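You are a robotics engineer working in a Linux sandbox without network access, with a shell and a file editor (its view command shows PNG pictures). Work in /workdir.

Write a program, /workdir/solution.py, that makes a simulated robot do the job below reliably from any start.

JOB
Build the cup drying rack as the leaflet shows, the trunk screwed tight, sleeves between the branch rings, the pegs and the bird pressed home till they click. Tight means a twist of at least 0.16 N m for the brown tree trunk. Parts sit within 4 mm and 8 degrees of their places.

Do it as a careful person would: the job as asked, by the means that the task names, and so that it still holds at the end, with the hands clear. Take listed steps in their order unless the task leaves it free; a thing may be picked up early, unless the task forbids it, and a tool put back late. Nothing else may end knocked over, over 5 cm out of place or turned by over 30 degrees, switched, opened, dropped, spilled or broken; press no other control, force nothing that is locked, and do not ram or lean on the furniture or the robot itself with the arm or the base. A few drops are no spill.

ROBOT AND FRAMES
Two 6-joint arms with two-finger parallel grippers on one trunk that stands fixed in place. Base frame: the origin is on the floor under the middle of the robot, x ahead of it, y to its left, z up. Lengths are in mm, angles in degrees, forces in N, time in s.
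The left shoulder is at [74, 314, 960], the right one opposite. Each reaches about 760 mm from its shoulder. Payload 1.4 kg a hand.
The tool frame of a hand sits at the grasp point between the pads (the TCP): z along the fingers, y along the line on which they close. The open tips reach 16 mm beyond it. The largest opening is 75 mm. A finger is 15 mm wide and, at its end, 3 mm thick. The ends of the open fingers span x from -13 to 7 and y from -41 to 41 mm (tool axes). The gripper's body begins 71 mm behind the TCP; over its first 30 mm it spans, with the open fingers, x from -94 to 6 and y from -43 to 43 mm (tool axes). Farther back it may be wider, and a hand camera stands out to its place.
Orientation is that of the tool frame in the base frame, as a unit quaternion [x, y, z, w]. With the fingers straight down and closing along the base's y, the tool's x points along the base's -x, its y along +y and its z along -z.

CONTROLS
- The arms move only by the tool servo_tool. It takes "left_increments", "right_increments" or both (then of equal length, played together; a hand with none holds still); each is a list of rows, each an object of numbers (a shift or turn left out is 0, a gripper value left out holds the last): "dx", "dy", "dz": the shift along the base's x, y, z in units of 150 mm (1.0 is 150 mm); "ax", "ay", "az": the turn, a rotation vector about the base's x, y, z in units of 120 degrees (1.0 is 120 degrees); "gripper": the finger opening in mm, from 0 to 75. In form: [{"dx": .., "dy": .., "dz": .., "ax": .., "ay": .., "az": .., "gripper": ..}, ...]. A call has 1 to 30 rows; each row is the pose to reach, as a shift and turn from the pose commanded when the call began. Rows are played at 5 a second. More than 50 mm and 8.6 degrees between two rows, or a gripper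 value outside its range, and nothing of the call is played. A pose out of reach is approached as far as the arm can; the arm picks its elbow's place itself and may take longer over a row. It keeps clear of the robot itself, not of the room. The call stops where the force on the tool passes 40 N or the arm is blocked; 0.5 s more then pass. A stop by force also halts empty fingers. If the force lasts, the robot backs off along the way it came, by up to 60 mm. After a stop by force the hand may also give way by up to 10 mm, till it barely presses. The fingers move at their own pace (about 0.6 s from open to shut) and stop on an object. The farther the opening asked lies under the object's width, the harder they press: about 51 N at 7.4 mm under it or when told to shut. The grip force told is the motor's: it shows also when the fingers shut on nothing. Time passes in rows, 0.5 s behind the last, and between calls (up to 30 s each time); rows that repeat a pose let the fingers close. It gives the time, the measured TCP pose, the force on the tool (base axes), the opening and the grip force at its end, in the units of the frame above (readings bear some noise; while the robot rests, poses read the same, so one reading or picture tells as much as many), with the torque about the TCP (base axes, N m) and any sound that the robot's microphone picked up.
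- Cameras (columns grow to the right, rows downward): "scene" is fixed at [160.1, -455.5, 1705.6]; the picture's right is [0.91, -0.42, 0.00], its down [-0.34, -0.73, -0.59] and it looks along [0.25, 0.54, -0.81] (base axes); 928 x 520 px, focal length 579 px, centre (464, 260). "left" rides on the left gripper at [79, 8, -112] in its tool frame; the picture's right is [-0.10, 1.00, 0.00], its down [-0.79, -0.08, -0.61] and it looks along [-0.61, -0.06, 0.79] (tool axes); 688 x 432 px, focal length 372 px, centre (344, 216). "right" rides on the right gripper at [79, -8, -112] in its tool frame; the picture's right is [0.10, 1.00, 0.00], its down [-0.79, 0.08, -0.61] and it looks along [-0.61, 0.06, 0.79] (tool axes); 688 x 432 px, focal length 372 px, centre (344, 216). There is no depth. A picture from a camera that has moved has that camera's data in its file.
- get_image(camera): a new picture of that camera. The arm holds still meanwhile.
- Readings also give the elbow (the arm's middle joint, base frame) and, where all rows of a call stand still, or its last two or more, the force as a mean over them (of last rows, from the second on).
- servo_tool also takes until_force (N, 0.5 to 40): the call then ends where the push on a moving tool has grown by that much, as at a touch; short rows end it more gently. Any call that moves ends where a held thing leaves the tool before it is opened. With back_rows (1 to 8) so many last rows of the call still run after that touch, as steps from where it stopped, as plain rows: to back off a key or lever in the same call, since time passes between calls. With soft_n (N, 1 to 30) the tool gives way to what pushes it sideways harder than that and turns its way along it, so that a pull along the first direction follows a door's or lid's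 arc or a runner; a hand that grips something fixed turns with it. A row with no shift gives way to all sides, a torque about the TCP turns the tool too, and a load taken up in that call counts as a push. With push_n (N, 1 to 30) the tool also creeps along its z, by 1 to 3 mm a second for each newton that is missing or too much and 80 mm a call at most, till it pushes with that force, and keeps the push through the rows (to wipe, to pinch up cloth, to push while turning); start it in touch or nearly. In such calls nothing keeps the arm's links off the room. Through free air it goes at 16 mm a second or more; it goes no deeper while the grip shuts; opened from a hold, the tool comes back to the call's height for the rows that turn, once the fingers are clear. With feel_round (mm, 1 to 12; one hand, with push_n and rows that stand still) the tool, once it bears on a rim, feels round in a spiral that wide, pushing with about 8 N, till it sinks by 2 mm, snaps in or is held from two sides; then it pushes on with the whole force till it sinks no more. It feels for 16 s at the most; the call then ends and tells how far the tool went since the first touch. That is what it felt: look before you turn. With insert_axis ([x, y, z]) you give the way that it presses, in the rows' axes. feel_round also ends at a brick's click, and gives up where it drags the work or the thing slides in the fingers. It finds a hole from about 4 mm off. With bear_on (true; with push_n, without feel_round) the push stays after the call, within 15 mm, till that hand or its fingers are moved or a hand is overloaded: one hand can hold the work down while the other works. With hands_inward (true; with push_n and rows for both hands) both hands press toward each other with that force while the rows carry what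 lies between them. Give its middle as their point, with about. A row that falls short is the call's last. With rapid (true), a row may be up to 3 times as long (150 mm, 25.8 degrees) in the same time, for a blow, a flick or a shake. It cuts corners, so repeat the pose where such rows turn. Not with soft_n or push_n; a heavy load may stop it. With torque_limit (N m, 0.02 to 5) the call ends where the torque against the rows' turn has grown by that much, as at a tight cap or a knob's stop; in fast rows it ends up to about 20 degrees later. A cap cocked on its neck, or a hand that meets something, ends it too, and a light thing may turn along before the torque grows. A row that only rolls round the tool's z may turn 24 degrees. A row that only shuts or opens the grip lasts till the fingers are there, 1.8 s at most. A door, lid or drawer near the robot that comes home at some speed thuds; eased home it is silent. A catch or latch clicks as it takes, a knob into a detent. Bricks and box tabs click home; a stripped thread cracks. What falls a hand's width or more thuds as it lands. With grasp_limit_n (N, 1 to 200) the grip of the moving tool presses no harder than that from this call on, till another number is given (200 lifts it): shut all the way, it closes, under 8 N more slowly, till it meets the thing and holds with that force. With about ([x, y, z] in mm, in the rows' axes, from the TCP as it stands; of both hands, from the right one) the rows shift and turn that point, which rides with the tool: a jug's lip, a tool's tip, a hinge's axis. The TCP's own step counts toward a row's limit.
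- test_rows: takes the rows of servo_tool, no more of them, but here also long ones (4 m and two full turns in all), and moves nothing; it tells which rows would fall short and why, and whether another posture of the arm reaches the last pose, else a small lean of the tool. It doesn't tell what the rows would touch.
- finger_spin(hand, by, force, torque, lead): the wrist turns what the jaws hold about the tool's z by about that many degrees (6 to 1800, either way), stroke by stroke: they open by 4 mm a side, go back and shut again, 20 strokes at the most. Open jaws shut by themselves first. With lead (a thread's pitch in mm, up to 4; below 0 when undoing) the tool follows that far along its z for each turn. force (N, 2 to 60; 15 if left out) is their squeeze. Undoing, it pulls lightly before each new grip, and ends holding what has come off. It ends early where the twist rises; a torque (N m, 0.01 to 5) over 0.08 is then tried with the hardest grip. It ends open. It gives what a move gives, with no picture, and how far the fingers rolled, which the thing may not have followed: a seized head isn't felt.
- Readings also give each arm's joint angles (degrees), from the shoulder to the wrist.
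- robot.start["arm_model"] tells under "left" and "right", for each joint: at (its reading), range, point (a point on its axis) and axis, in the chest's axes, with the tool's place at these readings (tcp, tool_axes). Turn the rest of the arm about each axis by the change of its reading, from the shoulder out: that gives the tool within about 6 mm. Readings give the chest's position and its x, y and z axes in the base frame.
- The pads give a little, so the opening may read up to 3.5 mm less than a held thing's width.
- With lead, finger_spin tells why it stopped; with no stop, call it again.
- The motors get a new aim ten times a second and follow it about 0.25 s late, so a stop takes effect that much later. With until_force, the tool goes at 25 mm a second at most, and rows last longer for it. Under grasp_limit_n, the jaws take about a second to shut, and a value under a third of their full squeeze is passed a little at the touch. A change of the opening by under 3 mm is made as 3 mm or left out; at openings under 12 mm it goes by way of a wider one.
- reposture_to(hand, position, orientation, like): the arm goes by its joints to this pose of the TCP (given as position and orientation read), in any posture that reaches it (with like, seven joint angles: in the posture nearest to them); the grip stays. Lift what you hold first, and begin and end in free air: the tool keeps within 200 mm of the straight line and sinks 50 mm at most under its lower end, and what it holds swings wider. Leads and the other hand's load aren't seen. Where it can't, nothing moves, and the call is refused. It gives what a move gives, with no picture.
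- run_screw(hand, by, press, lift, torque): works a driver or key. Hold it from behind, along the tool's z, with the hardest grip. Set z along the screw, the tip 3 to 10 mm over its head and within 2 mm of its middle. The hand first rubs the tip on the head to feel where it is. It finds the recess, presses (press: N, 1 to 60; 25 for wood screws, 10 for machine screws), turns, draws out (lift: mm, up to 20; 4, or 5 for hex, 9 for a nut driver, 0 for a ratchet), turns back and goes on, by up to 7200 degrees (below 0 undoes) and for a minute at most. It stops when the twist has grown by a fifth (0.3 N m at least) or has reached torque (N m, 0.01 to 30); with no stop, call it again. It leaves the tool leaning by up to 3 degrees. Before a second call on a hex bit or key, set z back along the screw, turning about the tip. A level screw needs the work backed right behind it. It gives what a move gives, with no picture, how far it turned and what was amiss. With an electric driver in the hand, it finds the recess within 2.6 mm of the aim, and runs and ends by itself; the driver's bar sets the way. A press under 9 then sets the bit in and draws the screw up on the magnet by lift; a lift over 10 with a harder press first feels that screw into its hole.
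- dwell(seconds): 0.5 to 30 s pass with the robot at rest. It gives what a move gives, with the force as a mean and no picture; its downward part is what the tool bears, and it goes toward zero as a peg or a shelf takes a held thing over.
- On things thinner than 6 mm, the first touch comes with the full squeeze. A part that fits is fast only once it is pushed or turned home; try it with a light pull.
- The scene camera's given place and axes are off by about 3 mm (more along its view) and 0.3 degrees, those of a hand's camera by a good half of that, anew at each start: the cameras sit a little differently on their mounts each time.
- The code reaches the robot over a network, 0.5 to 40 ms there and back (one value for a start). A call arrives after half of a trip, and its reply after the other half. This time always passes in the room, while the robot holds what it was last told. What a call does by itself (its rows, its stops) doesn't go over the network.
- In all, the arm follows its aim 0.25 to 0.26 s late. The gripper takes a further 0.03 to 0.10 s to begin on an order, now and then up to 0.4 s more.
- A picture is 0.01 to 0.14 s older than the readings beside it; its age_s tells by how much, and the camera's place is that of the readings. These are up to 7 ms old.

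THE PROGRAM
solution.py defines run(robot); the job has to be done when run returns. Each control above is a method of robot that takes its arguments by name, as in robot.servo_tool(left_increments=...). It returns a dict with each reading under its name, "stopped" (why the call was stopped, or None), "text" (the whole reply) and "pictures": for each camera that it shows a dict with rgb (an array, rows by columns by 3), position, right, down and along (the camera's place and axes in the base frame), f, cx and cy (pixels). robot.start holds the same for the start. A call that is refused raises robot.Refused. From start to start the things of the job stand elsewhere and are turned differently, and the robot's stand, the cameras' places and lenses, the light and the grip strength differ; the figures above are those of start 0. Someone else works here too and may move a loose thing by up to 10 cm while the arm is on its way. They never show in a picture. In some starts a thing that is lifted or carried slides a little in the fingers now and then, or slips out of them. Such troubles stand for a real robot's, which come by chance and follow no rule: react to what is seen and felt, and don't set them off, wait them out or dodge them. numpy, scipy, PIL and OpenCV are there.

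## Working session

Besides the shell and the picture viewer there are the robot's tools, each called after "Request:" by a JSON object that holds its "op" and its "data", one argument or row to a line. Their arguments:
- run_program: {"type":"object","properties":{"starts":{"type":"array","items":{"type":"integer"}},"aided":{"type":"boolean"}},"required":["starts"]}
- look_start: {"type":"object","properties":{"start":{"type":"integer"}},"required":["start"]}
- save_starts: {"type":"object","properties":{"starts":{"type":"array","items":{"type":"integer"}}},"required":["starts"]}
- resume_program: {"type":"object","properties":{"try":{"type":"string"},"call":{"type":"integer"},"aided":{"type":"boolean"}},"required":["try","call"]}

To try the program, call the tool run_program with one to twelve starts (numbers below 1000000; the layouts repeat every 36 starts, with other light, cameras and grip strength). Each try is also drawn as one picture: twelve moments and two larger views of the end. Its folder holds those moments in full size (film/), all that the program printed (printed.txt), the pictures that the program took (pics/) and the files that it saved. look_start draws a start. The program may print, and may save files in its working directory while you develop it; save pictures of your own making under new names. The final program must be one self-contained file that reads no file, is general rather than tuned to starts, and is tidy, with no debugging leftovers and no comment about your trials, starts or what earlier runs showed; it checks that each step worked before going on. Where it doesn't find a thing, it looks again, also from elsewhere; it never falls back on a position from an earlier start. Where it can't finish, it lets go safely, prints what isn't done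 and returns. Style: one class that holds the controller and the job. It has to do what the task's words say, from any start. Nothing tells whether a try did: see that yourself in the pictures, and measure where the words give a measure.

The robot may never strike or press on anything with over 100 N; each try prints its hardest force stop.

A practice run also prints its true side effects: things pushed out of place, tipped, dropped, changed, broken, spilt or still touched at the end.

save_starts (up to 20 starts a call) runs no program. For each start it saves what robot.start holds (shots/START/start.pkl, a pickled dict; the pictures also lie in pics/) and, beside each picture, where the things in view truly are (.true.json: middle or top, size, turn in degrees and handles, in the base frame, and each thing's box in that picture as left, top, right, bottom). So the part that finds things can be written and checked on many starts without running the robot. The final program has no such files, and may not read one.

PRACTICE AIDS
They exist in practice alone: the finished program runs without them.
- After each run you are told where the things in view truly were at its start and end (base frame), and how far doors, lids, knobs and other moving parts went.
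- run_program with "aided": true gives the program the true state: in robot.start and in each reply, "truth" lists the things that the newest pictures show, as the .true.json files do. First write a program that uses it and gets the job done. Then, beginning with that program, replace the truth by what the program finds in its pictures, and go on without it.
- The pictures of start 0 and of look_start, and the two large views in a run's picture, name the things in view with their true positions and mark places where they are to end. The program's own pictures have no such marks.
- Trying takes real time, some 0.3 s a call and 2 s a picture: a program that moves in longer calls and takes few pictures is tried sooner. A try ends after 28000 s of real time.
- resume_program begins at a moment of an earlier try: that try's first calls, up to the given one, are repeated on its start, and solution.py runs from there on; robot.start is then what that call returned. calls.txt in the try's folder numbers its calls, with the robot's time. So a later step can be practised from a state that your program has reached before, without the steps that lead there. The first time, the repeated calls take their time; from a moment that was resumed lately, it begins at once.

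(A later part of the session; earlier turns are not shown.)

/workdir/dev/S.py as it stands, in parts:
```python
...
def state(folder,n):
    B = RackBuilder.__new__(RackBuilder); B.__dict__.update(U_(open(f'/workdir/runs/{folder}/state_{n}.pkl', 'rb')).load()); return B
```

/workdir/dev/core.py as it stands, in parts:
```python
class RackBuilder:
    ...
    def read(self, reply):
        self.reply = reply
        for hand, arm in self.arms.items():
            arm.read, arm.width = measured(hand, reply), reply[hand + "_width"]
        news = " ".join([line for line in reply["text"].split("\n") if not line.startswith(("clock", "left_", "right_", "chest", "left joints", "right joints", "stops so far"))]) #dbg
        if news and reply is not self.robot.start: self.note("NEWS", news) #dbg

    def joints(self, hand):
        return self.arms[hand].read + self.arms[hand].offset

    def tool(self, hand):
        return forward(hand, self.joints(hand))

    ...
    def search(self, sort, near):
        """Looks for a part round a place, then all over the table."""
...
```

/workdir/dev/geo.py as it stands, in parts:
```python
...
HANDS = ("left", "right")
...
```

```bash
cd /workdir/dev; cat geo.py shapes.py kit.py
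```

```text
"""Builds the cup drying rack with two soft arms, guided by the cameras on the hands."""
from types import SimpleNamespace

import cv2
import numpy as np
from scipy.optimize import least_squares
from scipy.spatial import ConvexHull, cKDTree
from scipy.spatial.transform import Rotation

# ---------------------------------------------------------------- rigid motions (mm, degrees)

X, Y, Z = np.eye(3)


def shift(x=0.0, y=0.0, z=0.0):
    """Translation; the arguments may be arrays."""
    x, y, z = np.broadcast_arrays(x, y, z)
    pose = np.tile(np.eye(4), x.shape + (1, 1))
    pose[..., :3, 3] = np.stack([x, y, z], -1)
    return pose


def turn(axis, angle):
    """Rotation about the x (0), y (1) or z (2) axis; the angle may be an array."""
    angle = np.radians(angle)
    i, j = (axis + 1) % 3, (axis + 2) % 3
    pose = np.tile(np.eye(4), np.shape(angle) + (1, 1))
    pose[..., i, i] = pose[..., j, j] = np.cos(angle)
    pose[..., j, i] = np.sin(angle)
    pose[..., i, j] = -np.sin(angle)
    return pose


def to_pose(vector):
    """Pose from a shift and a rotation vector."""
    vector = np.asarray(vector, float)
    pose = shift(*np.moveaxis(vector[..., :3], -1, 0))
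    pose[..., :3, :3] = Rotation.from_rotvec(vector[..., 3:], degrees=True).as_matrix()
    return pose


def to_vector(pose):
    spin = Rotation.from_matrix(pose[..., :3, :3]).as_rotvec(degrees=True)
    return np.concatenate([pose[..., :3, 3], spin], -1)


def apply(pose, points):
    points = np.asarray(points, float)
    if points.ndim == 1:
        return pose[..., :3, :3] @ points + pose[..., :3, 3]
    return points @ np.swapaxes(pose[..., :3, :3], -1, -2) + pose[..., None, :3, 3]


inv = np.linalg.inv
norm = np.linalg.norm


def wrap(angle, period=360.0):
    return (angle + period / 2) % period - period / 2


def yaw_of(pose):
    return bearing(pose[..., 0])


def bearing(way):
    return np.degrees(np.arctan2(way[..., 1], way[..., 0]))


def lean_of(pose):
    return np.degrees(np.arccos(np.clip(pose[..., 2, 2], -1, 1)))


def upright(pose):
    """The pose with its lean taken out."""
    return shift(*pose[:3, 3]) @ turn(2, yaw_of(pose))


def hand_down(yaw, tilt=0.0):
    """Fingers down, the camera behind them as seen along the yaw, the tips tilted ahead."""
    return turn(2, yaw) @ turn(1, 180.0 - np.asarray(tilt, float))


def between(first, last, fractions):
    """Poses on the straight way from one pose to another."""
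    fractions = np.asarray(fractions, float)[:, None]
    step = to_vector(inv(first) @ last)
    return first @ to_pose(fractions * step)


# ---------------------------------------------------------------- the arms

HANDS = ("left", "right")
ARM_FOOT = {"left": np.array([60.0, 300.0, 960.0]), "right": np.array([60.0, -300.0, 960.0])}
SHOULDER, UPPER_ARM, FOREARM, FOREARM_BEND, WRIST = 20.0, 264.0, 252.24, 13.76, 74.0
TCP_OFFSET = np.array([44.0, 0.0, 166.3])
JOINT_LOW = np.array([-148.0, -88.0, 20.0, -88.0, -88.0, -118.0])
JOINT_HIGH = np.array([148.0, 118.0, 175.0, 88.0, 88.0, 118.0])


def forward(hand, joints):
    """Tool pose for joint angles: swing, shoulder, elbow, wrist pitch, wrist yaw, roll."""
    swing, shoulder, elbow, pitch, yaw, roll = np.moveaxis(np.asarray(joints, float), -1, 0)
    return (shift(*ARM_FOOT[hand]) @ turn(2, swing) @ shift(SHOULDER)
            @ turn(1, shoulder) @ shift(z=UPPER_ARM)
            @ turn(1, elbow - FOREARM_BEND) @ shift(z=FOREARM)
            @ turn(1, pitch + FOREARM_BEND) @ shift(z=WRIST)
            @ turn(0, yaw) @ turn(2, roll) @ shift(*TCP_OFFSET))


def inverse(hand, pose):
    """Joint angles for a tool pose; beyond the reach the elbow angle falls under its limit."""
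    wrist = apply(pose, -TCP_OFFSET) - ARM_FOOT[hand]
    swing = np.degrees(np.arctan2(wrist[..., 1], wrist[..., 0]))
    rot = (turn(2, -swing) @ pose)[..., :3, :3]
    yaw = -np.arcsin(np.clip(rot[..., 1, 2], -1, 1))
    total = np.arctan2(rot[..., 0, 2], rot[..., 2, 2]) % (2 * np.pi)
    roll = np.arctan2(rot[..., 1, 0], rot[..., 1, 1])
    out = np.hypot(wrist[..., 0], wrist[..., 1]) - SHOULDER - WRIST * np.sin(total)
    up = wrist[..., 2] - WRIST * np.cos(total)
    cosine = (out ** 2 + up ** 2 - UPPER_ARM ** 2 - FOREARM ** 2) / (2 * UPPER_ARM * FOREARM)
    bend = np.arccos(np.clip(cosine, -1, 1)) - np.maximum(cosine - 1, 0)
    shoulder = np.arctan2(out, up) - np.arctan2(FOREARM * np.sin(bend), UPPER_ARM + FOREARM * np.cos(bend))
    shoulder, bend, total, yaw, roll = map(np.degrees, (shoulder, bend, total, yaw, roll))
    elbow = bend + FOREARM_BEND
    return np.stack([swing, shoulder, elbow, total - shoulder - elbow, yaw, roll], -1)


def joint_room(joints):
    """Degrees left to the nearest joint limit."""
    return np.minimum(joints - JOINT_LOW, JOINT_HIGH - joints).min(-1)


def jacobian(hand, joints, point=(0.0, 0.0, 0.0)):
    """Shift (mm) and turn (degrees) of a point of the tool per degree of each joint."""
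    poses = forward(hand, np.vstack([joints, joints + 0.01 * np.eye(6)]))
    places = apply(poses, point)
    spins = to_vector(poses[1:] @ inv(poses[0]))[:, 3:]
    return np.hstack([places[1:] - places[0], spins]).T / 0.01


def measured(hand, reply):
    """The joint angles that agree best with a reply's joint readings and its tool pose."""
    side = -1 if hand == "left" else 1
    joints = (np.delete(reply[hand + "_joint angles"], 2) - (0, 0, 0, 0, 90, 0)) * (side, 1, 1, 1, side, side)
    pose, guess = shift(*reply[hand + "_position"]), forward(hand, joints)
    pose[:3, :3] = Rotation.from_quat(reply[hand + "_orientation"]).as_matrix()
    weights = np.array([0.4, 0.4, 0.4, 0.6, 0.6, 0.6])
    slopes = jacobian(hand, joints) * weights[:, None]
    error = np.append(pose[:3, 3] - guess[:3, 3], to_vector(pose @ inv(guess))[3:]) * weights
    return joints + np.linalg.solve(slopes.T @ slopes + np.eye(6), slopes.T @ error)


def stepped(hand, first, last, length, angle, least=1):
    """Joint angles on the way from first to last, in steps that shift and turn the tool by no more than that."""
    poses = forward(hand, np.linspace(first, last, 5))
    steps = to_vector(inv(poses[:-1]) @ poses[1:])
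    count = 4 * max(norm(steps[:, :3], axis=1).max() / length, norm(steps[:, 3:], axis=1).max() / angle)
    return np.linspace(first, last, max(least, int(np.ceil(count))) + 1)[1:]


def raised(hand, joints, height, pull):
    """Joint angles with the tool higher and drawn in towards the arm's foot."""
    pose = forward(hand, joints)
    inward = ARM_FOOT[hand][:2] - pose[:2, 3]
    return inverse(hand, shift(*(pull * inward / norm(inward)), height) @ pose)


# ---------------------------------------------------------------- shapes, as unions of convex solids

def circle(radius, z=0.0, x=0.0, y=0.0, count=36):
    angle = np.arange(count) * 2 * np.pi / count
    return np.column_stack([x + radius * np.cos(angle), y + radius * np.sin(angle), np.full(count, float(z))])


def lathe(*profile):
    """Convex solid of revolution from (height, radius) pairs."""
    return np.vstack([circle(radius, z) for z, radius in profile])


def ball(centre, radius, count=140):
    k = np.arange(count) + 0.5
    z = 1 - 2 * k / count
    ring = np.sqrt(1 - z * z)
    return np.asarray(centre) + 1.012 * np.asarray(radius) * np.column_stack(
        [ring * np.cos(2.39996 * k), ring * np.sin(2.39996 * k), z])


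def wire(points, radius):
    return [np.vstack([ball(a, radius, 90), ball(b, radius, 90)]) for a, b in zip(points, points[1:])]


def box(xs, ys, zs):
    return np.array([(x, y, z) for x in xs for y in ys for z in zs], float)


def rim(radius, z=0.0, x=0.0, y=0.0, count=20):
    """Edge of a hole: points, and directions that lead from the material into the hole."""
    return np.hstack([circle(radius, z, x, y, count), -circle(1.0, count=count)])


def ledge(first, last, outward, count):
    return np.hstack([np.linspace(first, last, count), np.tile(outward, (count, 1))])


def cloud(solids, cell=4.0):
    """Points all over the skins of solids."""
    points = [np.empty((0, 3))]
    for solid in solids:
        ends = solid[ConvexHull(solid).simplices]
        points.append(np.linspace(ends[:, 0], ends[:, 1], 24).reshape(-1, 3))
    points = np.vstack(points)
    return points[np.unique(np.round(points / cell), axis=0, return_index=True)[1]]


def model(colour, solids=(), marks=()):
    return SimpleNamespace(colour=colour, solids=list(solids), marks=np.vstack([np.empty((0, 6)), *marks]),
                           points=cloud(solids))


def peg_model(colour, length, pin=11.0, pin_r=3.6, collar_r=7.3, collar=2.5, r=5.95, planted=False):
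    solids = [lathe((pin, collar_r), (pin + collar, collar_r)), np.vstack([circle(r, pin), ball((0, 0, length - r), r)])]
    return model(colour, solids + ([] if planted else [lathe((0, pin_r - 0.8), (1.2, pin_r), (pin, pin_r))]))


def trunk_model(foot_r=14.0, grip=14.0, cone_r=10.6, shoulder=80.0, r=5.8, top=172.0):
    return model("brown", [lathe((0, foot_r), (grip, foot_r), (shoulder, cone_r)),
                           lathe((shoulder, r), (top - 1.5, r), (top, r - 1.5))])


def ring_model(colour, reach, elbow=0.75, hub_r=14.0, hub=13.5, root_z=6.2, elbow_z=10.1, tip_z=23.7, r=3.14, tip_r=4.16, hole=6.3):
    solids = [lathe((0, hub_r), (hub, hub_r))]
    for angle in (45, 135, 225, 315):
        path = apply(turn(2, angle), [(hub_r - 1, 0, root_z), (elbow * reach, 0, elbow_z), (reach, 0, tip_z)])
        solids += wire(path, r) + [ball(path[-1], tip_r)]
    return model(colour, solids, [rim(hole, hub)])


def tube_model(colour, r, height, hole, edge=0.7):
    return model(colour, [lathe((0, r - edge), (edge, r), (height - edge, r), (height, r - edge))], [rim(hole, height, count=30)])


def hoop_model(planted=False, r=3.15, bend=18.0, top=62.0, half=6.0, length=11.0, low=54.3, high=70.7, edge=2.7):
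    angle = np.radians(np.arange(0, 91, 22.5))
    side = [(0, 35, 11.5 + r)] + [(0, 35 - bend + bend * np.cos(a), top - bend + bend * np.sin(a)) for a in angle]
    path = np.array(side + [(0, -y, z) for _, y, z in side[::-1]])
    low, high = np.array([-half, -length, low]), np.array([half, length, high])
    block = np.vstack([box(*zip(low + cut, high - cut)) for cut in edge * (1 - np.eye(3))])
    pins = [lathe((0, 1.7), (1.5, 2.7), (14, 2.7)) + (0, y, 0) for y in (-35, 35)]
    return model("white", wire(path, r) + [block] + ([] if planted else pins))


def bird_model():
    tail = apply(shift(7, 0, 20.5) @ turn(1, -18), box((0, 12.6), (-2.9, 2.9), (-2, 2)))
    return model("red", [np.vstack([lathe((0, 11), (14, 11)), ball((0, 0, 15.5), 11.4, 300)]),
                         ball((-5.2, 0, 28.2), 7.1), tail])


def posed(shape, pose):
    """The same shape, described in another frame."""
    marks = np.hstack([apply(pose, shape.marks[:, :3]), shape.marks[:, 3:] @ pose[:3, :3].T])
    return SimpleNamespace(colour=shape.colour, solids=[apply(pose, solid) for solid in shape.solids], marks=marks,
                           points=apply(pose, shape.points))


# The base: origin in the middle of its top, x towards the pegs.
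BASE_HALF = np.array([133.0, 88.0])
STUD, WELL, CLEARING = (14.0, 36.0), (14.0, -48.0), (-45.0, 0.0)
YELLOW_HOLES, TEAL_HOLES = ([(x, y) for y in (-60.0, -20.0, 20.0, 60.0)] for x in (70.0, 112.0))
HOOP_PLACES = [(x, 0.0) for x in (-31.0, -58.0, -85.0, -112.0)]
BASE_EDGE = model("lawn", marks=([ledge((-124, 85 * s, 0), (124, 85 * s, 0), (0, s, 0), 50) for s in (-1, 1)]
                                 + [ledge((130 * s, -79, 0), (130 * s, 79, 0), (s, 0, 0), 34) for s in (-1, 1)]))
BASE = model("lawn", marks=([rim(9.8, 0, x, y) for x, y in YELLOW_HOLES + TEAL_HOLES]
                            + [rim(3.1, 0, x, y, 12) for x, _ in HOOP_PLACES for y in (-35, 35)]
                            + [rim(20.5, 0, *WELL, 40), BASE_EDGE.marks]))

# A finger's cross sections: z, x from, x to, inner and outer y beyond half the opening.
FINGER = np.array([(16, -6, 6, 0, 3), (0, -17, 7, 0, 6), (-30, -45, 7.5, 1, 14), (-55, -92, 8, 2, 27),
                   (-68, -94, 8, 2, 27)], float)


def hand_solids(width):
    """Fingers and gripper body in the tool frame."""
    solids = [box((-94, 9), (-45, 45), (-95, -62))]
    for side in (-1, 1):
        cuts = [box(xs, side * (width / 2 + ys), (z,)) for z, xs, ys in zip(FINGER[:, 0], FINGER[:, 1:3], FINGER[:, 3:])]
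        solids += [np.vstack(pair) for pair in zip(cuts, cuts[1:])]
    return solids


CAMERA_AT = {"left": np.array([87.0, 9.0, -123.0]), "right": np.array([87.0, -9.0, -123.0])}


def hand_distance(hand, widths, points, roll=0.0):
    """Distance of points, given in the tool frame, from the fingers, the gripper, the wrist and the camera.

    The fingers count at one opening, or at all openings between two.
    """
    x, y, z = np.moveaxis(points, -1, 0)
    narrow, wide = np.broadcast_to(widths, 2)

    def beyond(value, low, high):
        return np.maximum(np.maximum(low - value, value - high), 0)

    back, front, inner, outer = (np.interp(-z, -FINGER[:, 0], FINGER[:, k]) for k in range(1, 5))
    finger = ((0.7 * np.maximum(back - x, 0) + np.maximum(x - front, 0)) ** 2
              + beyond(np.abs(y), narrow / 2 + inner, wide / 2 + outer) ** 2 + beyond(z, -68, 16) ** 2)
    body = beyond(x, -94, 8) ** 2 + beyond(y, -43, 43) ** 2 + beyond(z, -101, -66) ** 2
    wrist = beyond(np.hypot(x + 44, y), 0, 36) ** 2 + beyond(z, -275, -101) ** 2
    rod = np.sqrt(beyond(x, -20, 87) ** 2 + y ** 2 + (z + 124) ** 2) - 12
    camera = norm(points - CAMERA_AT[hand], axis=-1) - 21
    motor = norm(points + TCP_OFFSET + apply(turn(2, -roll), 58 * X), axis=-1) - 38
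    return np.min([np.sqrt(np.min([finger, body, wrist], axis=0)), rod, camera, motor], axis=0)


# ---------------------------------------------------------------- the kit and the leaflet

TABLE, TRAY_FLOOR, TRAY_RIM, BASE_TOP = 745.0, 749.0, 762.0, 765.0
TRAYS = {"left": ("purple", np.array([146.0, 108.5])), "right": ("black", np.array([146.0, 118.5]))}
TRUNK_TOP = 172.0
TIGHT = 0.16  # N m
IN_SIGHT = 33.0  # how far the tilt may swing a part's foot towards the camera before it leaves the picture


def kind(name, hand, shape, thick, pinch, depth, tilts, *, standing=None, period=5, gap=16.0,
         snaps=False, sides=(), slant=0.0, higher=0.0, shun=0.0):
    """A sort of part and how it is handled.

    thick is its width between the pads, which hold it pinch above its foot and depth beyond the TCP; gap is the
    further opening on the way to it. tilts are the least, best and greatest tilt of the hand, and sides the yaws of
    the hand that fit its faces. It looks the same after a turn by period, and like standing where it stands.
    """
    least, best, most = tilts
    extra, tilt, yaw = np.meshgrid(np.unique([0.0, higher]), np.arange(least, most + 1, 5.0), np.arange(0, 360, 5.0),
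                                   indexing="ij")
    height = np.clip(IN_SIGHT / np.sin(np.radians(tilt + 0.1)), *pinch) + extra
    grasps = shift(z=height) @ hand_down(yaw, tilt) @ shift(-shun * ramp(tilt, 20, 35), 0, -depth)
    fits, merit = np.isin(yaw, sides), -0.04 * np.abs(tilt - best) - 0.001 * (tilt - best) ** 2 - 0.12 * extra
    if not sides:
        limbs = shape.points[norm(shape.points[:, :2], axis=1) > thick / 2 + 4.5]
        room = hand_distance(hand, (thick, thick + gap), apply(inv(grasps), limbs)).min(-1, initial=9)
        fits, merit = room > 0.5, merit + 0.4 * np.minimum(room, 4)
    blind = inv(grasps)[..., 0, 3] - IN_SIGHT - 1
    return SimpleNamespace(name=name, hand=hand, shape=shape, standing=standing or shape, thick=thick, gap=gap,
                           period=period, snaps=snaps, slant=slant, grasps=grasps, fits=fits, merit=merit, blind=blind)


TRUNK = kind("trunk", "right", trunk_model(), 11.6, (112, 112), 0, (5, 10, 45), gap=32)
YELLOW = kind("yellow peg", "left", peg_model("yellow", 61), 11.9, (47, 47), 0, (10, 22, 45), snaps=True,
              standing=peg_model("yellow", 61, planted=True))
TEAL = kind("teal peg", "left", peg_model("teal", 106), 11.9, (58, 86), 0, (10, 20, 45), snaps=True,
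            standing=peg_model("teal", 106, planted=True))
HOOP = kind("hoop", "left", hoop_model(), 12, (64, 64), 0, (0, 12, 25), standing=hoop_model(planted=True), period=180,
            sides=(90, 270))
HOLDER = kind("holder", "right", tube_model("blue", 20, 52, 17), 40, (40, 40), 3, (0, 10, 35), slant=13.0)
GREEN, ORANGE, PINK = (kind(colour + " ring", "right", ring_model(colour, reach), 28, (10.5, 10.5), 10.5, (0, 15, 40), period=90, shun=3)
                       for colour, reach in (("green", 47.0), ("orange", 39.4), ("pink", 31.4)))
SLEEVE = kind("sleeve", "right", tube_model("brown", 11, 20, 6.3), 22, (14, 14), 9, (0, 15, 45))
BIRD = kind("bird", "right", bird_model(), 22.4, (13, 13), 6, (0, 15, 50), period=360, snaps=True, higher=13.0)

# Each step: the part, its place on the base, the height at which it enters and the height at which it sits.
LEAFLET = ([(TRUNK, STUD, 16.0, 6.0)]
           + [(YELLOW, hole, 0.0, -11.5) for hole in YELLOW_HOLES]
           + [(TEAL, hole, 0.0, -11.5) for hole in TEAL_HOLES]
           + [(HOOP, place, 0.0, -12.0) for place in HOOP_PLACES]
           + [(HOLDER, WELL, 0.0, -12.0)]
           + [(part, STUD, TRUNK_TOP, seat) for part, seat in
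              ((GREEN, 80.0), (SLEEVE, 94.0), (ORANGE, 114.0), (SLEEVE, 128.0), (PINK, 148.0), (BIRD, 162.0))])

FRICTION_LAG = np.array([0.35, 1.45, 0.7, 1.25, 1.1, 0.7])  # degrees by which each joint trails its aim
STIFFNESS = np.array([80.0, 80.0, 80.0, 10.0, 10.0, 10.0])  # N m per radian
SHOULDER_ONLY = np.eye(6)[1]
STAND_FRONT, STAND_TOP = 166.0, 868.0  # the plate that carries the arms


def tray_rim(hand):
    """Points along the rim of a hand's tray."""
    corners = (TRAYS[hand][1] - 3) * np.array([(1, 1), (-1, 1), (-1, -1), (1, -1)])
    flat = np.linspace(corners, np.roll(corners, 1, axis=0), 60).reshape(-1, 2)
    return np.vstack([np.column_stack([flat, np.full(len(flat), z)]) for z in (TRAY_RIM - 6, TRAY_RIM)])


def best_spin(sort, rating):
    """For each yaw of the hand on a part, the best rating among the yaws that the part's symmetry makes alike."""
    spins = rating.reshape(rating.shape[:-1] + (-1, sort.period // 5))
    return np.broadcast_to(spins.max(-2, keepdims=True), spins.shape).reshape(rating.shape).copy()


def slanted(grasp, slant):
    """The lean of a part towards the camera's side, given the hand's pose in the part's frame."""
    side = turn(2, yaw_of(grasp))
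    return side @ turn(1, slant) @ inv(side)


def yield_under(hand, joints, point, force, twist=0.0):
    """How far the joints' aims must lead for the tool to exert a force at a point and a twist about the vertical."""
    slopes = jacobian(hand, joints, point)
    return np.degrees((np.degrees(slopes[:3].T @ force) / 1000 + slopes[5] * twist) / STIFFNESS)
```

```bash
cd /workdir/dev; cat vis.py
```

```text
# ---------------------------------------------------------------- pictures

# hue, half width of the hue band (degrees), least saturation
COLOURS = {"lawn": (90, 22, 0.22), "yellow": (49, 11, 0.50), "teal": (173, 24, 0.40), "green": (110, 27, 0.40),
           "orange": (29, 13, 0.55), "brown": (33, 14, 0.52), "pink": (346, 22, 0.22), "red": (4, 14, 0.55),
           "blue": (209, 18, 0.45), "purple": (274, 24, 0.25)}
SWELL = 0.4  # pixels by which blur may swell an outline


def ramp(value, low, high):
    return np.clip((value - low) / (high - low), 0, 1)


def likeness(rgb, colour):
    """How much each pixel of a float picture looks like a named colour, from 0 to 1."""
    hue, saturation, value = np.moveaxis(cv2.cvtColor(rgb, cv2.COLOR_RGB2HSV), -1, 0)
    if colour == "white":
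        return ramp(saturation, 0.50, 0.35) * ramp(value, 35, 60)
    if colour == "black":
        return ramp(value / np.percentile(value, 92), 0.36, 0.26)
    middle, width, least = COLOURS[colour]
    return (ramp(np.abs(wrap(hue - middle)), width + 4, width - 4)
            * ramp(saturation, least - 0.08, least + 0.08) * ramp(value, 22, 42))


def make_view(picture, pose):
    rgb = cv2.GaussianBlur(np.asarray(picture["rgb"], np.float32), (0, 0), 0.7)
    return SimpleNamespace(rgb=rgb, pose=pose, f=picture["f"], centre=np.array([picture["cx"], picture["cy"]]) - 0.5,
                           hidden=np.zeros(rgb.shape[:2], np.uint8))


def pixels(view, seen):
    """Pixels of points that are given in the camera's frame."""
    return view.centre + view.f * seen[..., :2] / np.maximum(seen[..., 2:], 5.0)


def project(view, points):
    return pixels(view, apply(inv(view.pose), points))


def on_level(view, pixel, z):
    """Where the rays through pixels meet the level at height z."""
    pixel = np.asarray(pixel, float)
    ray = np.concatenate([(pixel - view.centre) / view.f, np.ones(pixel.shape[:-1] + (1,))], -1) @ view.pose[:3, :3].T
    return view.pose[:3, 3] + ray * (z - view.pose[2, 3]) / np.minimum(ray[..., 2:], -1e-3)


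def paint(view, solids, pose, grow=0):
    """Mask of the pixels that solids cover."""
    mask = np.zeros(view.rgb.shape[:2], np.uint8)
    to_camera = inv(view.pose) @ pose
    for solid in solids:
        seen = apply(to_camera, solid)
        if seen[:, 2].max() > 10:
            cv2.fillConvexPoly(mask, cv2.convexHull(np.round(8 * pixels(view, seen)).astype(np.int32)), 1, shift=3)
    return cv2.dilate(mask, np.ones((2 * grow + 1, 2 * grow + 1), np.uint8)) if grow else mask


def pick_out(mask, pixel, outside):
    col, row = np.round(pixel).astype(int).T
    inside = (col >= 2) & (row >= 2) & (col < mask.shape[1] - 2) & (row < mask.shape[0] - 2)
    return np.where(inside, mask[np.where(inside, row, 0), np.where(inside, col, 0)], outside)


def outline(view, shape, pose, hidden, most=None):
    """The visible edges of a shape: points in its own frame, and their outward directions in the picture."""
    to_camera = inv(view.pose) @ pose
    points, normals = [np.empty((0, 3))], [np.empty((0, 2))]
    for solid in shape.solids:
        seen = apply(to_camera, solid)
        if seen[:, 2].min() < 15:
            continue
        flat = pixels(view, seen)
        hull = cv2.convexHull(flat.astype(np.float32), returnPoints=False).ravel()
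        following = np.roll(hull, -1)
        side = flat[following] - flat[hull]
        length = norm(side, axis=1) + 1e-9
        ends = np.cumsum(length)
        along = np.arange(1.0, ends[-1], max(2.5, ends[-1] / 200))
        k = np.searchsorted(ends, along)
        part = (1 - (ends[k] - along) / length[k])[:, None]
        points.append(solid[hull[k]] * (1 - part) + solid[following[k]] * part)
        normals.append(np.column_stack([side[k, 1], -side[k, 0]]) / length[k, None])
    points, normals = np.vstack(points), np.vstack(normals)
    if shape.solids:
        free = pick_out(paint(view, shape.solids, pose), pixels(view, apply(to_camera, points)) + 2.2 * normals, 1) == 0
        points, normals = points[free], normals[free]
    if len(shape.marks):
        spots, ways = shape.marks[:, :3], shape.marks[:, 3:]
        flat = pixels(view, apply(to_camera, spots))
        side = pixels(view, apply(to_camera, spots + 0.1 * np.cross(Z, ways))) - flat
        across = np.column_stack([side[:, 1], -side[:, 0]]) / (norm(side, axis=1, keepdims=True) + 1e-9)
        across *= np.sign(((pixels(view, apply(to_camera, spots + 0.1 * ways)) - flat) * across).sum(1))[:, None]
        points, normals = np.vstack([points, spots]), np.vstack([normals, across])
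    if hidden is None:
        return points[::1 + len(points) // most], normals[::1 + len(points) // most]
    seen = apply(to_camera, points)
    free = (pick_out(hidden, pixels(view, seen), 1) == 0) & (seen[:, 2] > 15)
    return points[free], normals[free]


def find_edges(view, flat, normals, reach, colour, keep=4):
    """The likeliest edges of a colour along each normal: their offsets in pixels and their weights."""
    steps = np.arange(-reach - 6, reach + 3.01, 0.5)
    grid = (flat[:, None] + steps[None, :, None] * normals[:, None]).astype(np.float32)
    side = np.column_stack([normals[:, 1], -normals[:, 0]]).astype(np.float32)[:, None]
    rgb = sum(cv2.remap(view.rgb, grid + k * side, None, cv2.INTER_LINEAR, borderMode=cv2.BORDER_REPLICATE)
              for k in (-1, 0, 1)) / 3

    def at(values, distance):
        """Values that many pixels outside each candidate edge."""
        return np.roll(values, -int(2 * distance), axis=1)[:, 12:-6]

    before, here, after = (norm(at(rgb, k + 1) - at(rgb, k - 1), axis=-1) for k in (-0.5, 0, 0.5))
    like, contrast = likeness(rgb, colour), here / (at(rgb, 0).mean(-1) + 25)
    # Towards its outline a glossy part takes on the tint of what is near it.
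    inner, outer = np.max([at(like, -1.5), at(like, -2.5), 0.8 * at(like, -4), 0.6 * at(like, -6)], axis=0), at(like, 2.5)
    if colour == "white":
        pale = rgb.min(-1) / (rgb.max(-1) + 5)
        inner, outer = np.maximum(inner, ramp(at(pale, -2) - at(pale, 2), 0.05, 0.15)), 0.0
    weight = ((here >= before) & (here > after)) * contrast ** 2 / (contrast ** 2 + 0.09 ** 2) * inner * (1 - 0.5 * outer)
    offset = steps[12:-6] + 0.25 * (before - after) / np.minimum(before - 2 * here + after, -1e-6)
    best = np.argsort(-weight, axis=1)[:, :keep]
    return np.take_along_axis(offset, best, 1), np.take_along_axis(weight, best, 1)


def spread(shifts, turns, frame=np.eye(4)):
    """Doubt about a pose, as a factor of its covariance: standard shifts along and turns about the axes of a frame."""
    factor = np.zeros((6, 6))
    factor[:3, :3], factor[3:, 3:] = frame[:3, :3] * shifts, frame[:3, :3] * turns
    factor[:3, 3:] = np.cross(frame[:3, 3], np.radians(factor[3:, 3:]).T).T
    return factor


def summed(*doubts):
    both = np.hstack(doubts)
    return np.linalg.cholesky(both @ both.T + 1e-9 * np.eye(6))


def fit(view, shape, pose, doubt, hidden=None, draws=1500):
    """Moves a shape, within the doubt about its pose, till its outline lies on the picture's edges.

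    Gives the pose, the share of the outline that found an edge, the number of such points and the doubt left.
    """
    hidden = view.hidden if hidden is None else hidden
    result = SimpleNamespace(pose=pose, share=0.0, count=0, doubt=doubt, swell=0.0)
    doubt = np.column_stack([doubt, np.zeros(6)])  # the last unknown is how far blur swells the outline
    state, size = np.zeros(doubt.shape[1]), doubt.shape[1]
    for stage, widths in enumerate(((2.0, 1.5), (1.5, 1.0, 0.8), (0.8, 0.6, 0.6))):
        now = pose @ to_pose(doubt @ state)
        points, normals = outline(view, shape, now, hidden)
        if len(points) < 12:
            return result
        nearby = inv(view.pose) @ pose @ to_pose((state + 0.01 * np.vstack([np.zeros(size), np.eye(size)])) @ doubt.T)
        flats = pixels(view, apply(nearby, points))
        slope = ((flats[1:] - flats[0]) * normals).sum(-1).T / 0.01
        range_px = np.median(norm(slope, axis=1))
        reach = int(np.clip(3 * range_px, 4, 30)) if stage == 0 else 4
        slope[:, -1] = SWELL
        offset, weight = find_edges(view, flats[0] + SWELL * state[-1] * normals, normals, reach, shape.colour, 6 if stage == 0 else 3)
        step = np.zeros(size)
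        if stage == 0 and range_px > 0.7:
            some = slice(None, None, 1 + len(points) // 160)
            scale, dice = 1.2, np.random.default_rng(0)
            for width in (max(1.5, range_px / 3), max(1.2, range_px / 7)):
                trials = step + scale * dice.standard_normal((draws, size))
                trials[0] = step
                miss = (trials @ slope[some].T)[..., None] - offset[some]
                score = (weight[some] * np.exp(-0.5 * (miss / width) ** 2)).max(-1).mean(-1)
                step, scale = trials[np.argmax(score - 0.004 * (trials ** 2).sum(1))], 0.35
        for width in widths:
            miss = offset - (slope @ step)[:, None]
            trust = weight * np.exp(-0.25 * (miss / width) ** 2)
            best = np.arange(len(miss)), trust.argmax(1)
            weights = trust[best] * min(1.0, 150 / len(points))
            normal = slope.T @ (slope * weights[:, None]) + np.eye(size)
            step = np.linalg.solve(normal, slope.T @ (weights * offset[best]) - state)
        state = state + step
    found = (weight * (np.abs(offset - (slope @ step)[:, None]) < 1.2)).max(1) > 0.3
    return SimpleNamespace(pose=pose @ to_pose(doubt @ state), share=found.mean(), count=int(found.sum()),
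                           doubt=doubt[:, :-1] @ np.linalg.cholesky(inv(normal)[:-1, :-1]), swell=SWELL * state[-1])


def proposals(view, shape, rests, wanted, count):
    """Poses at which a shape may rest: its outline is slid over the parts of the picture that have its colour.

    rests are the ways of resting, as poses over the origin; wanted tells which places count.
    """
    like = likeness(view.rgb, shape.colour) * (view.hidden == 0)
    soft = cv2.GaussianBlur(view.rgb, (0, 0), 0.8)
    level = soft.mean(-1, keepdims=True) + 25
    slopes = [cv2.Sobel(soft, cv2.CV_32F, 1 - k, k) / (4 * level) for k in (0, 1)]
    edges = np.stack([norm(np.cos(a) * slopes[0] + np.sin(a) * slopes[1], axis=-1) for a in np.arange(8) * np.pi / 8])
    edges = np.where(view.hidden, 0.3, edges ** 2 / (edges ** 2 + 0.12 ** 2)).astype(np.float32)
    like = np.where(view.hidden, 1.0, like).astype(np.float32)
    size = np.array(like.shape[::-1])
    slides = np.stack(np.meshgrid(*[np.arange(-24, 25, 2)] * 2), -1).reshape(-1, 2)
    cells = cv2.resize(like * (view.hidden == 0), tuple(size // 40), interpolation=cv2.INTER_AREA)
    middle, found = shape.points.mean(0), []
    for cell in np.argwhere(cells > 0.02):
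        seed = (cell[::-1] + 0.5) * size / (size // 40)
        for rest in rests:
            centre = apply(rest, middle)
            places = on_level(view, seed + slides, centre[2]) - centre
            if not wanted(places[len(slides) // 2] + centre):
                continue
            pose = shift(*places[len(slides) // 2]) @ rest
            points, normals = outline(view, shape, pose, None, 70)
            if len(points) < 20:
                continue
            flat = project(view, apply(pose, points))
            way = np.round(np.arctan2(normals[:, 1], normals[:, 0]) * 8 / np.pi).astype(int) % 8
            on, within, without = (np.round(flat + k * normals + slides[:, None]).astype(int) for k in (0, -2.5, 3))
            inside = ((on > 3) & (on < size - 4)).all(-1)
            on, within, without = (np.clip(spots, 0, size - 1) for spots in (on, within, without))
            score = edges[way, on[..., 1], on[..., 0]] * like[within[..., 1], within[..., 0]]
            if shape.colour != "white":
                score *= 1 - 0.5 * like[without[..., 1], without[..., 0]]
            score = np.where(inside, score, 0.15).mean(1)
            found.append((score.max(), shift(*places[score.argmax()]) @ rest))
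    chosen = []
    for score, pose in sorted(found, key=lambda entry: -entry[0]):
        if score > 0.25 and len(chosen) < count and all(
                norm(to_vector(inv(pose) @ other) * (1, 1, 1, 0.3, 0.3, 0.3)) > 8 for other in chosen):
            chosen.append(pose)
    return chosen


def top_down(view, values, z, xs, ys):
    """A map of picture values on the level z; 0 where that is hidden or out of view."""
    grid = np.stack([*np.meshgrid(xs, ys), np.full((len(ys), len(xs)), z)], -1)
    flat = project(view, grid).astype(np.float32)
    return cv2.remap(np.where(view.hidden, 0, values).astype(np.float32), flat, None, cv2.INTER_LINEAR)


def best_rectangle(chart, xs, ys, half, yaws):
    """The place and yaw at which a rectangle covers the largest sum of a map."""
    cell, best = xs[1] - xs[0], (-np.inf, None)
    span = np.arange(-int(norm(half) / cell) - 1, int(norm(half) / cell) + 2) * cell
    grid = np.stack([*np.meshgrid(span, span), np.zeros((len(span),) * 2)], -1)
    for yaw in yaws:
        inside = ramp(half - np.abs(apply(turn(2, -yaw), grid)[..., :2]), -cell / 2, cell / 2).prod(-1)
        _, score, _, (col, row) = cv2.minMaxLoc(cv2.filter2D(chart, -1, inside, borderType=cv2.BORDER_CONSTANT))
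        if score > best[0]:
            best = score, shift(xs[col], ys[row]) @ turn(2, yaw)
    return best[0] * cell ** 2 / (4 * half.prod()), best[1]
```

```bash
cd /workdir; cat dev/lg.sh; for s in 50 45 52; do echo == $s; grep -n -B4 -A2 "other arm" runs/041_start$s/log.txt | cut -c1-260 | head -16; done; cat runs/041_start*/log.txt | grep -A2 " take " | awk '/ take /{k=$3} / grip /{print k,$3}' | sort | awk '{a[$1]=a[$1]" "$2} END{for(k in a) print k,a[k]}'
```

```text
#!/bin/bash
# lg.sh folder from to [width] [pattern to drop]
awk -v a=$2 -v b=$3 '$1+0>=a && $1+0<=b' /workdir/runs/$1/log.txt | grep -v "${5:-CHECKPOINT}" | sed 's/  */ /g; s/\[ /[/g; s/^ //; s/nan/_/g' | cut -c1-${4:-150}
== 50
76- 157   trunk 0.90 [13.3 35.7  0.4] yaw 58.0 base 1.00/61 by [ 0.4  0.3 -0.1 -0.  -0.  -0.1]
77- 160     twist 0.00 w 10.6 idle 0.09 [4.8, 3.7, 3.1]
78- 161     twist 0.30 w 10.6 idle 0.09 [-5.0, -9.7, -0.2]
79- 162     twist 0.30 w 9.9 idle 0.09 [-3.3, -11.5, 0.2]
80: 168 NEWS right hand out of reach, approached as far as the arm can: row 11 (row 11: the arm would meet the other arm; short by 23.0 mm and 6.0 degrees)
81- 168 STOP lead [-31.1 -19.3  15.7  23.6 -15.  -30.2] [2.6, 11.7, 3.2]
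82- 168 TROUBLE the right arm stopped short (out of reach)
83- 168 CHECKPOINT trouble t=439
84: 169 NEWS right hand out of reach, approached as far as the arm can: row 2 (row 2: the arm would meet the other arm; short by 7.0 mm and 0.0 degrees)
85- 169 STOP lead [-0.   0.2 -0.4  0.5  0.1  0.5] [2.8, 10.9, 2.7]
86- 169 TROUBLE the right arm stopped short (out of reach)
87- 169 CHECKPOINT trouble t=439
88: 171 NEWS right hand out of reach, approached as far as the arm can: row 1 (row 1: the arm would meet the other arm; short by 5.0 mm and 1.0 degrees)
89- 171 STOP lead [  0.    8.7 -23.6  16.6   0.1   0.4] [2.8, 6.4, 0.5]
90- 171 TROUBLE the right arm stopped short (out of reach)
91- 171 CHECKPOINT trouble t=441
== 45
80- 167   trunk 0.81 [12.8 35.5  0.2] yaw 51.8 base 1.00/53 by [ 0.7 -0.3 -0.   0.  -0.  -0.1]
81- 170     twist 0.03 w 10.6 idle 0.09 [4.7, 4.2, 3.0]
82- 171     twist 0.28 w 10.6 idle 0.09 [-3.5, -9.9, 0.0]
83- 172     twist 0.24 w 10.1 idle 0.09 [-3.3, -10.5, 1.0]
84: 177 NEWS right hand out of reach, approached as far as the arm can: row 10 (row 10: the arm would meet the other arm; short by 22.0 mm and 5.0 degrees)
85- 177 STOP lead [-29.1 -23.1  21.5  19.7 -17.7 -33.8] [2.3, 12.5, 2.7]
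86- 177 TROUBLE the right arm stopped short (out of reach)
87- 177 CHECKPOINT trouble t=465
88: 178 NEWS right hand out of reach, approached as far as the arm can: row 2 (row 2: the arm would meet the other arm; short by 6.0 mm and 1.0 degrees)
89- 178 STOP lead [ 0.   0.  -0.   0.1  0.1  0.2] [1.9, 11.4, 1.8]
90- 178 TROUBLE the right arm stopped short (out of reach)
91- 178 CHECKPOINT trouble t=465
92: 179 NEWS right hand out of reach, approached as far as the arm can: row 2 (row 2: the arm would meet the other arm; short by 9.0 mm and 1.0 degrees)
93- 179 STOP lead [ -0.    7.4 -20.5  14.5   0.1   0.1] [2.7, 11.0, 2.2]
94- 179 TROUBLE the right arm stopped short (out of reach)
95- 179 CHECKPOINT trouble t=466
== 52
226- 424   CHECK hoop 0.86/195 [0.2 0.3 0.2] lean 2.3 yaw -0.1 click False base 0.99/180 by [ 0.4 -0.9  1.4 -0.2 -0.   0.3]
227- 424 CHECKPOINT step 10 t=923
228- 424 plan hoop [353. 213. 749.] worth 15.9 margin 4.1
229- 424 take hoop [353. 213. 749.] tilt 10 z 64 [-16.  19. 122.  29.  -2. -13.]
230: 425 NEWS left hand out of reach, approached as far as the arm can: row 12 (row 12: the arm would meet the other arm; short by 8.0 mm and 1.0 degrees)
231- 425 STOP lead [ 39.8 -24.9  45.8  -2.4   2.2  -6.4] [-0.4, 1.3, -3.7]
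232- 425 TROUBLE the left arm stopped short (out of reach)
233- 425 CHECKPOINT trouble t=926
234: 426 NEWS left hand out of reach, approached as far as the arm can: row 2 (row 2: the arm would meet the other arm; short by 4.0 mm and 1.0 degrees)
235- 426 STOP lead [0.  0.  0.2 0.1 0.5 0. ] [-0.9, 4.1, -5.7]
236- 426 TROUBLE the left arm stopped short (out of reach)
237- 426 CHECKPOINT trouble t=927
238: 429 NEWS left hand out of reach, approached as far as the arm can: row 1 (row 1: the arm would meet the other arm; short by 6.0 mm and 2.0 degrees)
239- 429 STOP lead [  0.    5.5 -10.6   7.2   0.1   0. ] [0.8, -1.3, -1.4]
240- 429 TROUBLE the left arm stopped short (out of reach)
241- 429 CHECKPOINT trouble t=929
orange  25.0 26.6 26.8 26.8 26.9 27.7
yellow  10.2 10.3 10.5 10.5 10.5 10.5 10.5 10.5 10.5 10.5 10.5 10.5 10.5 10.5 10.5 10.5 10.5 10.5 10.5 10.5 10.5 10.5 10.5 10.6 10.6 10.6 10.6 10.6 10.6 10.6 10.6 10.6 10.6 10.6 10.6 10.6 10.6 10.6 10.6 10.6 10.6 10.6 10.6
trunk  10.5 10.5 10.6 10.6
pink  26.6 26.6 26.7 26.7 26.8 26.8 26.8 26.8 26.9 26.9 26.9
bird  20.7 20.9 20.9 20.9 21.0 21.1 21.1 21.1 21.2 21.2 21.2 21.3 21.4 21.4 21.4
hoop  10.8 10.9 11.0 11.0 11.0 11.0 11.0 11.0 11.0 11.0 11.0 11.0 11.0 11.0 11.0 11.0 11.0 11.0 11.0 11.0 11.0 11.0 11.0 11.0 11.0 11.0 11.0 11.0 11.0 11.0 11.0 11.1 11.1 11.1 11.1 11.1 11.1 11.2 11.2 11.2
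holder  38.4 38.4 38.5 38.5 38.7 38.8 38.9 38.9 38.9 38.9 39.0
teal  10.2 10.2 10.3 10.3 10.4 10.5 10.5 10.5 10.5 10.5 10.5 10.5 10.5 10.5 10.5 10.5 10.5 10.5 10.5 10.5 10.5 10.5 10.5 10.5 10.6 10.6 10.6 10.6 10.6 10.6 10.6 10.6 10.6 10.6 10.6 10.6 10.6 10.6 10.6 10.6
sleeve  20.2 20.2 20.4 20.5 20.5 20.5 20.5 20.5 20.6 20.6 20.7 20.7 21.0
green  24.8 26.2 26.2 26.6 26.6 26.6 26.7 26.7 26.7 26.8 26.8 26.9
```

```bash
cd /workdir; cat runs/041_start*/log.txt | grep "lined up in [678]" | cut -c1-330 | head -14; cat runs/041_start*/log.txt | grep -o "lined up in ." | sort | uniq -c; for s in runs/041_start*; do echo $s $(grep -c "lined up in [678]" $s/log.txt); done
```

```text
 270       lined up in 7 [-0.1  0.2 -0.1] from 1.0 [[-0.2, nan, nan], [0.4, 0.1, nan], [-0.2, -0.1, nan], [0.4, 0.0, nan], [-0.5, nan, nan], [0.3, nan, nan], [-0.1, nan, nan]]
 328       lined up in 7 [ 0.4 -0.7 -0. ] from 2.5 [[-0.5, 0.2, 0.0], [-0.5, nan, nan], [0.3, nan, nan], [0.4, nan, nan], [0.1, nan, nan], [1.0, -0.0, nan], [-0.2, nan, nan]]
 486       lined up in 8 [ 0.6 -1.2  0.2] from 2.1 [[0.1, 0.3, 0.1], [-0.2, 0.1, nan], [0.1, 0.1, nan], [0.7, 0.1, nan], [-0.5, nan, nan], [-0.2, 0.1, nan], [0.6, 0.1, nan], [0.3, 0.0, nan]]
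 507       lined up in 6 [ 0.  -0.4  0.1] from 1.7 [[0.1, -0.1, 0.2], [0.4, -0.0, nan], [0.2, nan, nan], [-0.3, -0.0, nan], [0.3, nan, nan], [0.0, -0.1, nan]]
 522       lined up in 6 [-0.4 -0.1  0.1] from 2.1 [[0.4, -0.1, nan], [0.3, nan, nan], [0.6, -0.1, nan], [0.4, 0.1, nan], [0.1, 0.1, nan], [0.1, nan, nan]]
 555       lined up in 8 [-0.3  0.9  0. ] from 3.7 [[-0.2, -0.2, nan], [-0.6, nan, nan], [-0.6, -0.2, nan], [-0.1, nan, nan], [0.5, -0.1, nan], [-0.4, nan, nan], [-0.1, nan, nan], [-0.2, -0.1, nan]]
 563       lined up in 7 [-0.1 -0.   0.1] from 1.5 [[0.2, 0.2, 0.4], [0.1, nan, 0.2], [-0.3, nan, nan], [0.2, nan, nan], [0.5, -0.1, nan], [0.1, nan, nan], [0.1, 0.0, nan]]
 789       lined up in 7 [-0.7 -0.4  0.1] from 2.6 [[-0.3, -0.1, 0.1], [0.3, -0.4, nan], [0.5, -0.0, nan], [0.1, nan, nan], [0.4, -0.1, nan], [-0.2, nan, nan], [-0.2, -0.2, nan]]
  83       lined up in 6 [ 0.3 -0.1 -0.2] from 1.5 [[-0.4, -0.2, nan], [-0.4, -0.2, nan], [-0.4, -0.3, nan], [-0.6, -0.1, nan], [-0.6, nan, nan], [0.1, -0.2, nan]]
 100       lined up in 8 [0.8 0.4 0.1] from 2.0 [[0.0, nan, nan], [0.1, nan, nan], [0.2, nan, nan], [0.1, nan, nan], [0.1, nan, nan], [0.2, nan, nan], [0.2, nan, nan], [0.1, nan, nan]]
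 487       lined up in 8 [-0.1 -0.6  0.1] from 2.8 [[-0.2, -0.3, 0.0], [0.1, 0.3, nan], [-0.0, -0.1, nan], [0.1, 0.3, nan], [0.3, -0.0, nan], [-0.2, nan, nan], [-0.4, -0.1, nan], [0.0, -0.2, nan]]
 702       lined up in 8 [-1.1 -0.5 -0.1] from 2.7 [[0.0, 0.3, nan], [nan, 0.2, nan], [0.5, 0.2, nan], [0.3, 0.2, nan], [0.7, nan, nan], [0.2, nan, nan], [-0.4, nan, nan], [-0.1, 0.2, nan]]
 770       lined up in 6 [-0.5 -0.6 -0.1] from 1.5 [[-0.9, -0.3, -0.2], [-0.4, -0.1, nan], [-0.4, -0.3, nan], [-0.4, -0.1, nan], [-0.6, -0.0, nan], [-0.4, 0.2, nan]]
 806       lined up in 7 [0.1 0.6 0.1] from 5.3 [[0.8, -0.6, 0.0], [0.8, -0.6, nan], [0.3, -0.3, nan], [0.7, -0.2, nan], [0.2, nan, nan], [0.5, nan, nan], [0.1, 0.2, nan]]
     31 lined up in 0
     51 lined up in 1
     42 lined up in 2
     37 lined up in 3
     33 lined up in 4
     42 lined up in 5
     18 lined up in 6
     13 lined up in 7
     52 lined up in 8
runs/041_start38 8
runs/041_start39 6
runs/041_start45 4
runs/041_start50 5
runs/041_start51 4
runs/041_start52 5
runs/041_start55 12
runs/041_start57 8
runs/041_start62 6
runs/041_start64 3
runs/041_start68 0
runs/041_start69 22
```

```bash
cd /workdir/dev; cat S.py; cat > t1.py <<'E'
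exec(open('S.py').read())
for f,n in (('041_start50',168),('041_start45',177),('041_start52',425)):
    B=state(f,n)
    for h in HANDS: print(f,h,B.joints(h).round(),B.tool(h)[:3,3].round())
E
python3 t1.py
```

```text
exec(''.join(open(f'/workdir/dev/{n}.py').read() for n in ('geo','shapes','vis','kit','core','dbg','harness')))
RackBuilder.note=lambda self,*a: print(*a)
RackBuilder.show=lambda *a: None
def state(folder,n):
    B = RackBuilder.__new__(RackBuilder); B.__dict__.update(U_(open(f'/workdir/runs/{folder}/state_{n}.pkl', 'rb')).load()); return B
041_start50 left [30.  5. 93. 77.  1.  5.] [ 293.  435. 1003.]
041_start50 right [82. 51. 45. 54. 14. 29.] [162. 253. 936.]
041_start45 left [30.  5. 93. 77.  1.  5.] [ 294.  436. 1004.]
041_start45 right [80. 53. 43. 57. 17. 33.] [178. 245. 928.]
041_start52 left [-82.  44.  37.  55.  -5.  -5.] [ 152. -263. 1051.]
041_start52 right [-30.   5.  92.  76.  -1.  -5.] [ 303. -442. 1011.]
```

```bash
cd /workdir; cat > dev/t2.py <<'E'
import re,glob,collections,numpy as np,sys
D=collections.defaultdict(list)
for f in glob.glob('/workdir/runs/%s_start*/log.txt'%sys.argv[1]):
    L=open(f).read().split('\n'); k=None
    for a,b in zip(L,L[1:]):
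        m=re.search(r' take (\w+)',a)
        if m: k=m.group(1)
        if 'lined up' in b and ' at [' in a:
            p=[float(x) for x in re.search(r'at \[(.*?)\]',a).group(1).split()]
            D[k].append((p[2]-(172 if p[2]>100 else 16 if k=='trunk' else 0),float(re.search(r'lean (\S+)',a).group(1)),float(re.search(r'from (\S+)',b).group(1))))
for k,v in D.items():
    v=np.array(v); print(k,len(v),*[np.percentile(v[:,i],[2,50,90,98]).round(1) for i in range(3)])
E
python3 dev/t2.py 041
```

```text
trunk 13 [ 1.6  8.6 10.6 10.7] [0.2 0.6 0.9 1.1] [0.2 1.6 2.9 4.3]
yellow 69 [ 7.1 10.3 14.5 18.9] [0.2 1.2 4.4 7.3] [ 0.3  2.1 11.8 14.5]
teal 58 [ 6.7  9.6 11.5 13. ] [0.2 0.7 1.4 1.9] [0.1 1.9 3.2 4.8]
hoop 66 [ 5.3  9.1 11.3 11.8] [0.2 0.8 1.4 1.7] [0.3 2.  3.7 4.4]
holder 14 [ 3.7  8.5 10.2 10.7] [12.6 13.6 14.3 14.7] [0.2 1.5 4.6 4.8]
green 14 [ 1.3  5.   9.6 10.1] [0.4 0.8 1.2 1.6] [0.5 1.5 3.3 3.5]
sleeve 37 [-2.9  3.5  7.9  9.7] [0.2 0.8 1.9 3.6] [0.2 1.4 3.6 4.5]
orange 17 [1.5 5.9 8.9 9. ] [0.3 0.8 1.4 1.6] [0.7 2.3 3.6 3.8]
pink 13 [-0.6  4.6  8.1  9. ] [0.2 0.7 1.7 2.1] [1.  1.5 4.  6. ]
bird 18 [1.  3.5 7.  7.5] [0.3 1.2 2.  2.3] [0.4 2.  5.  5.7]
```

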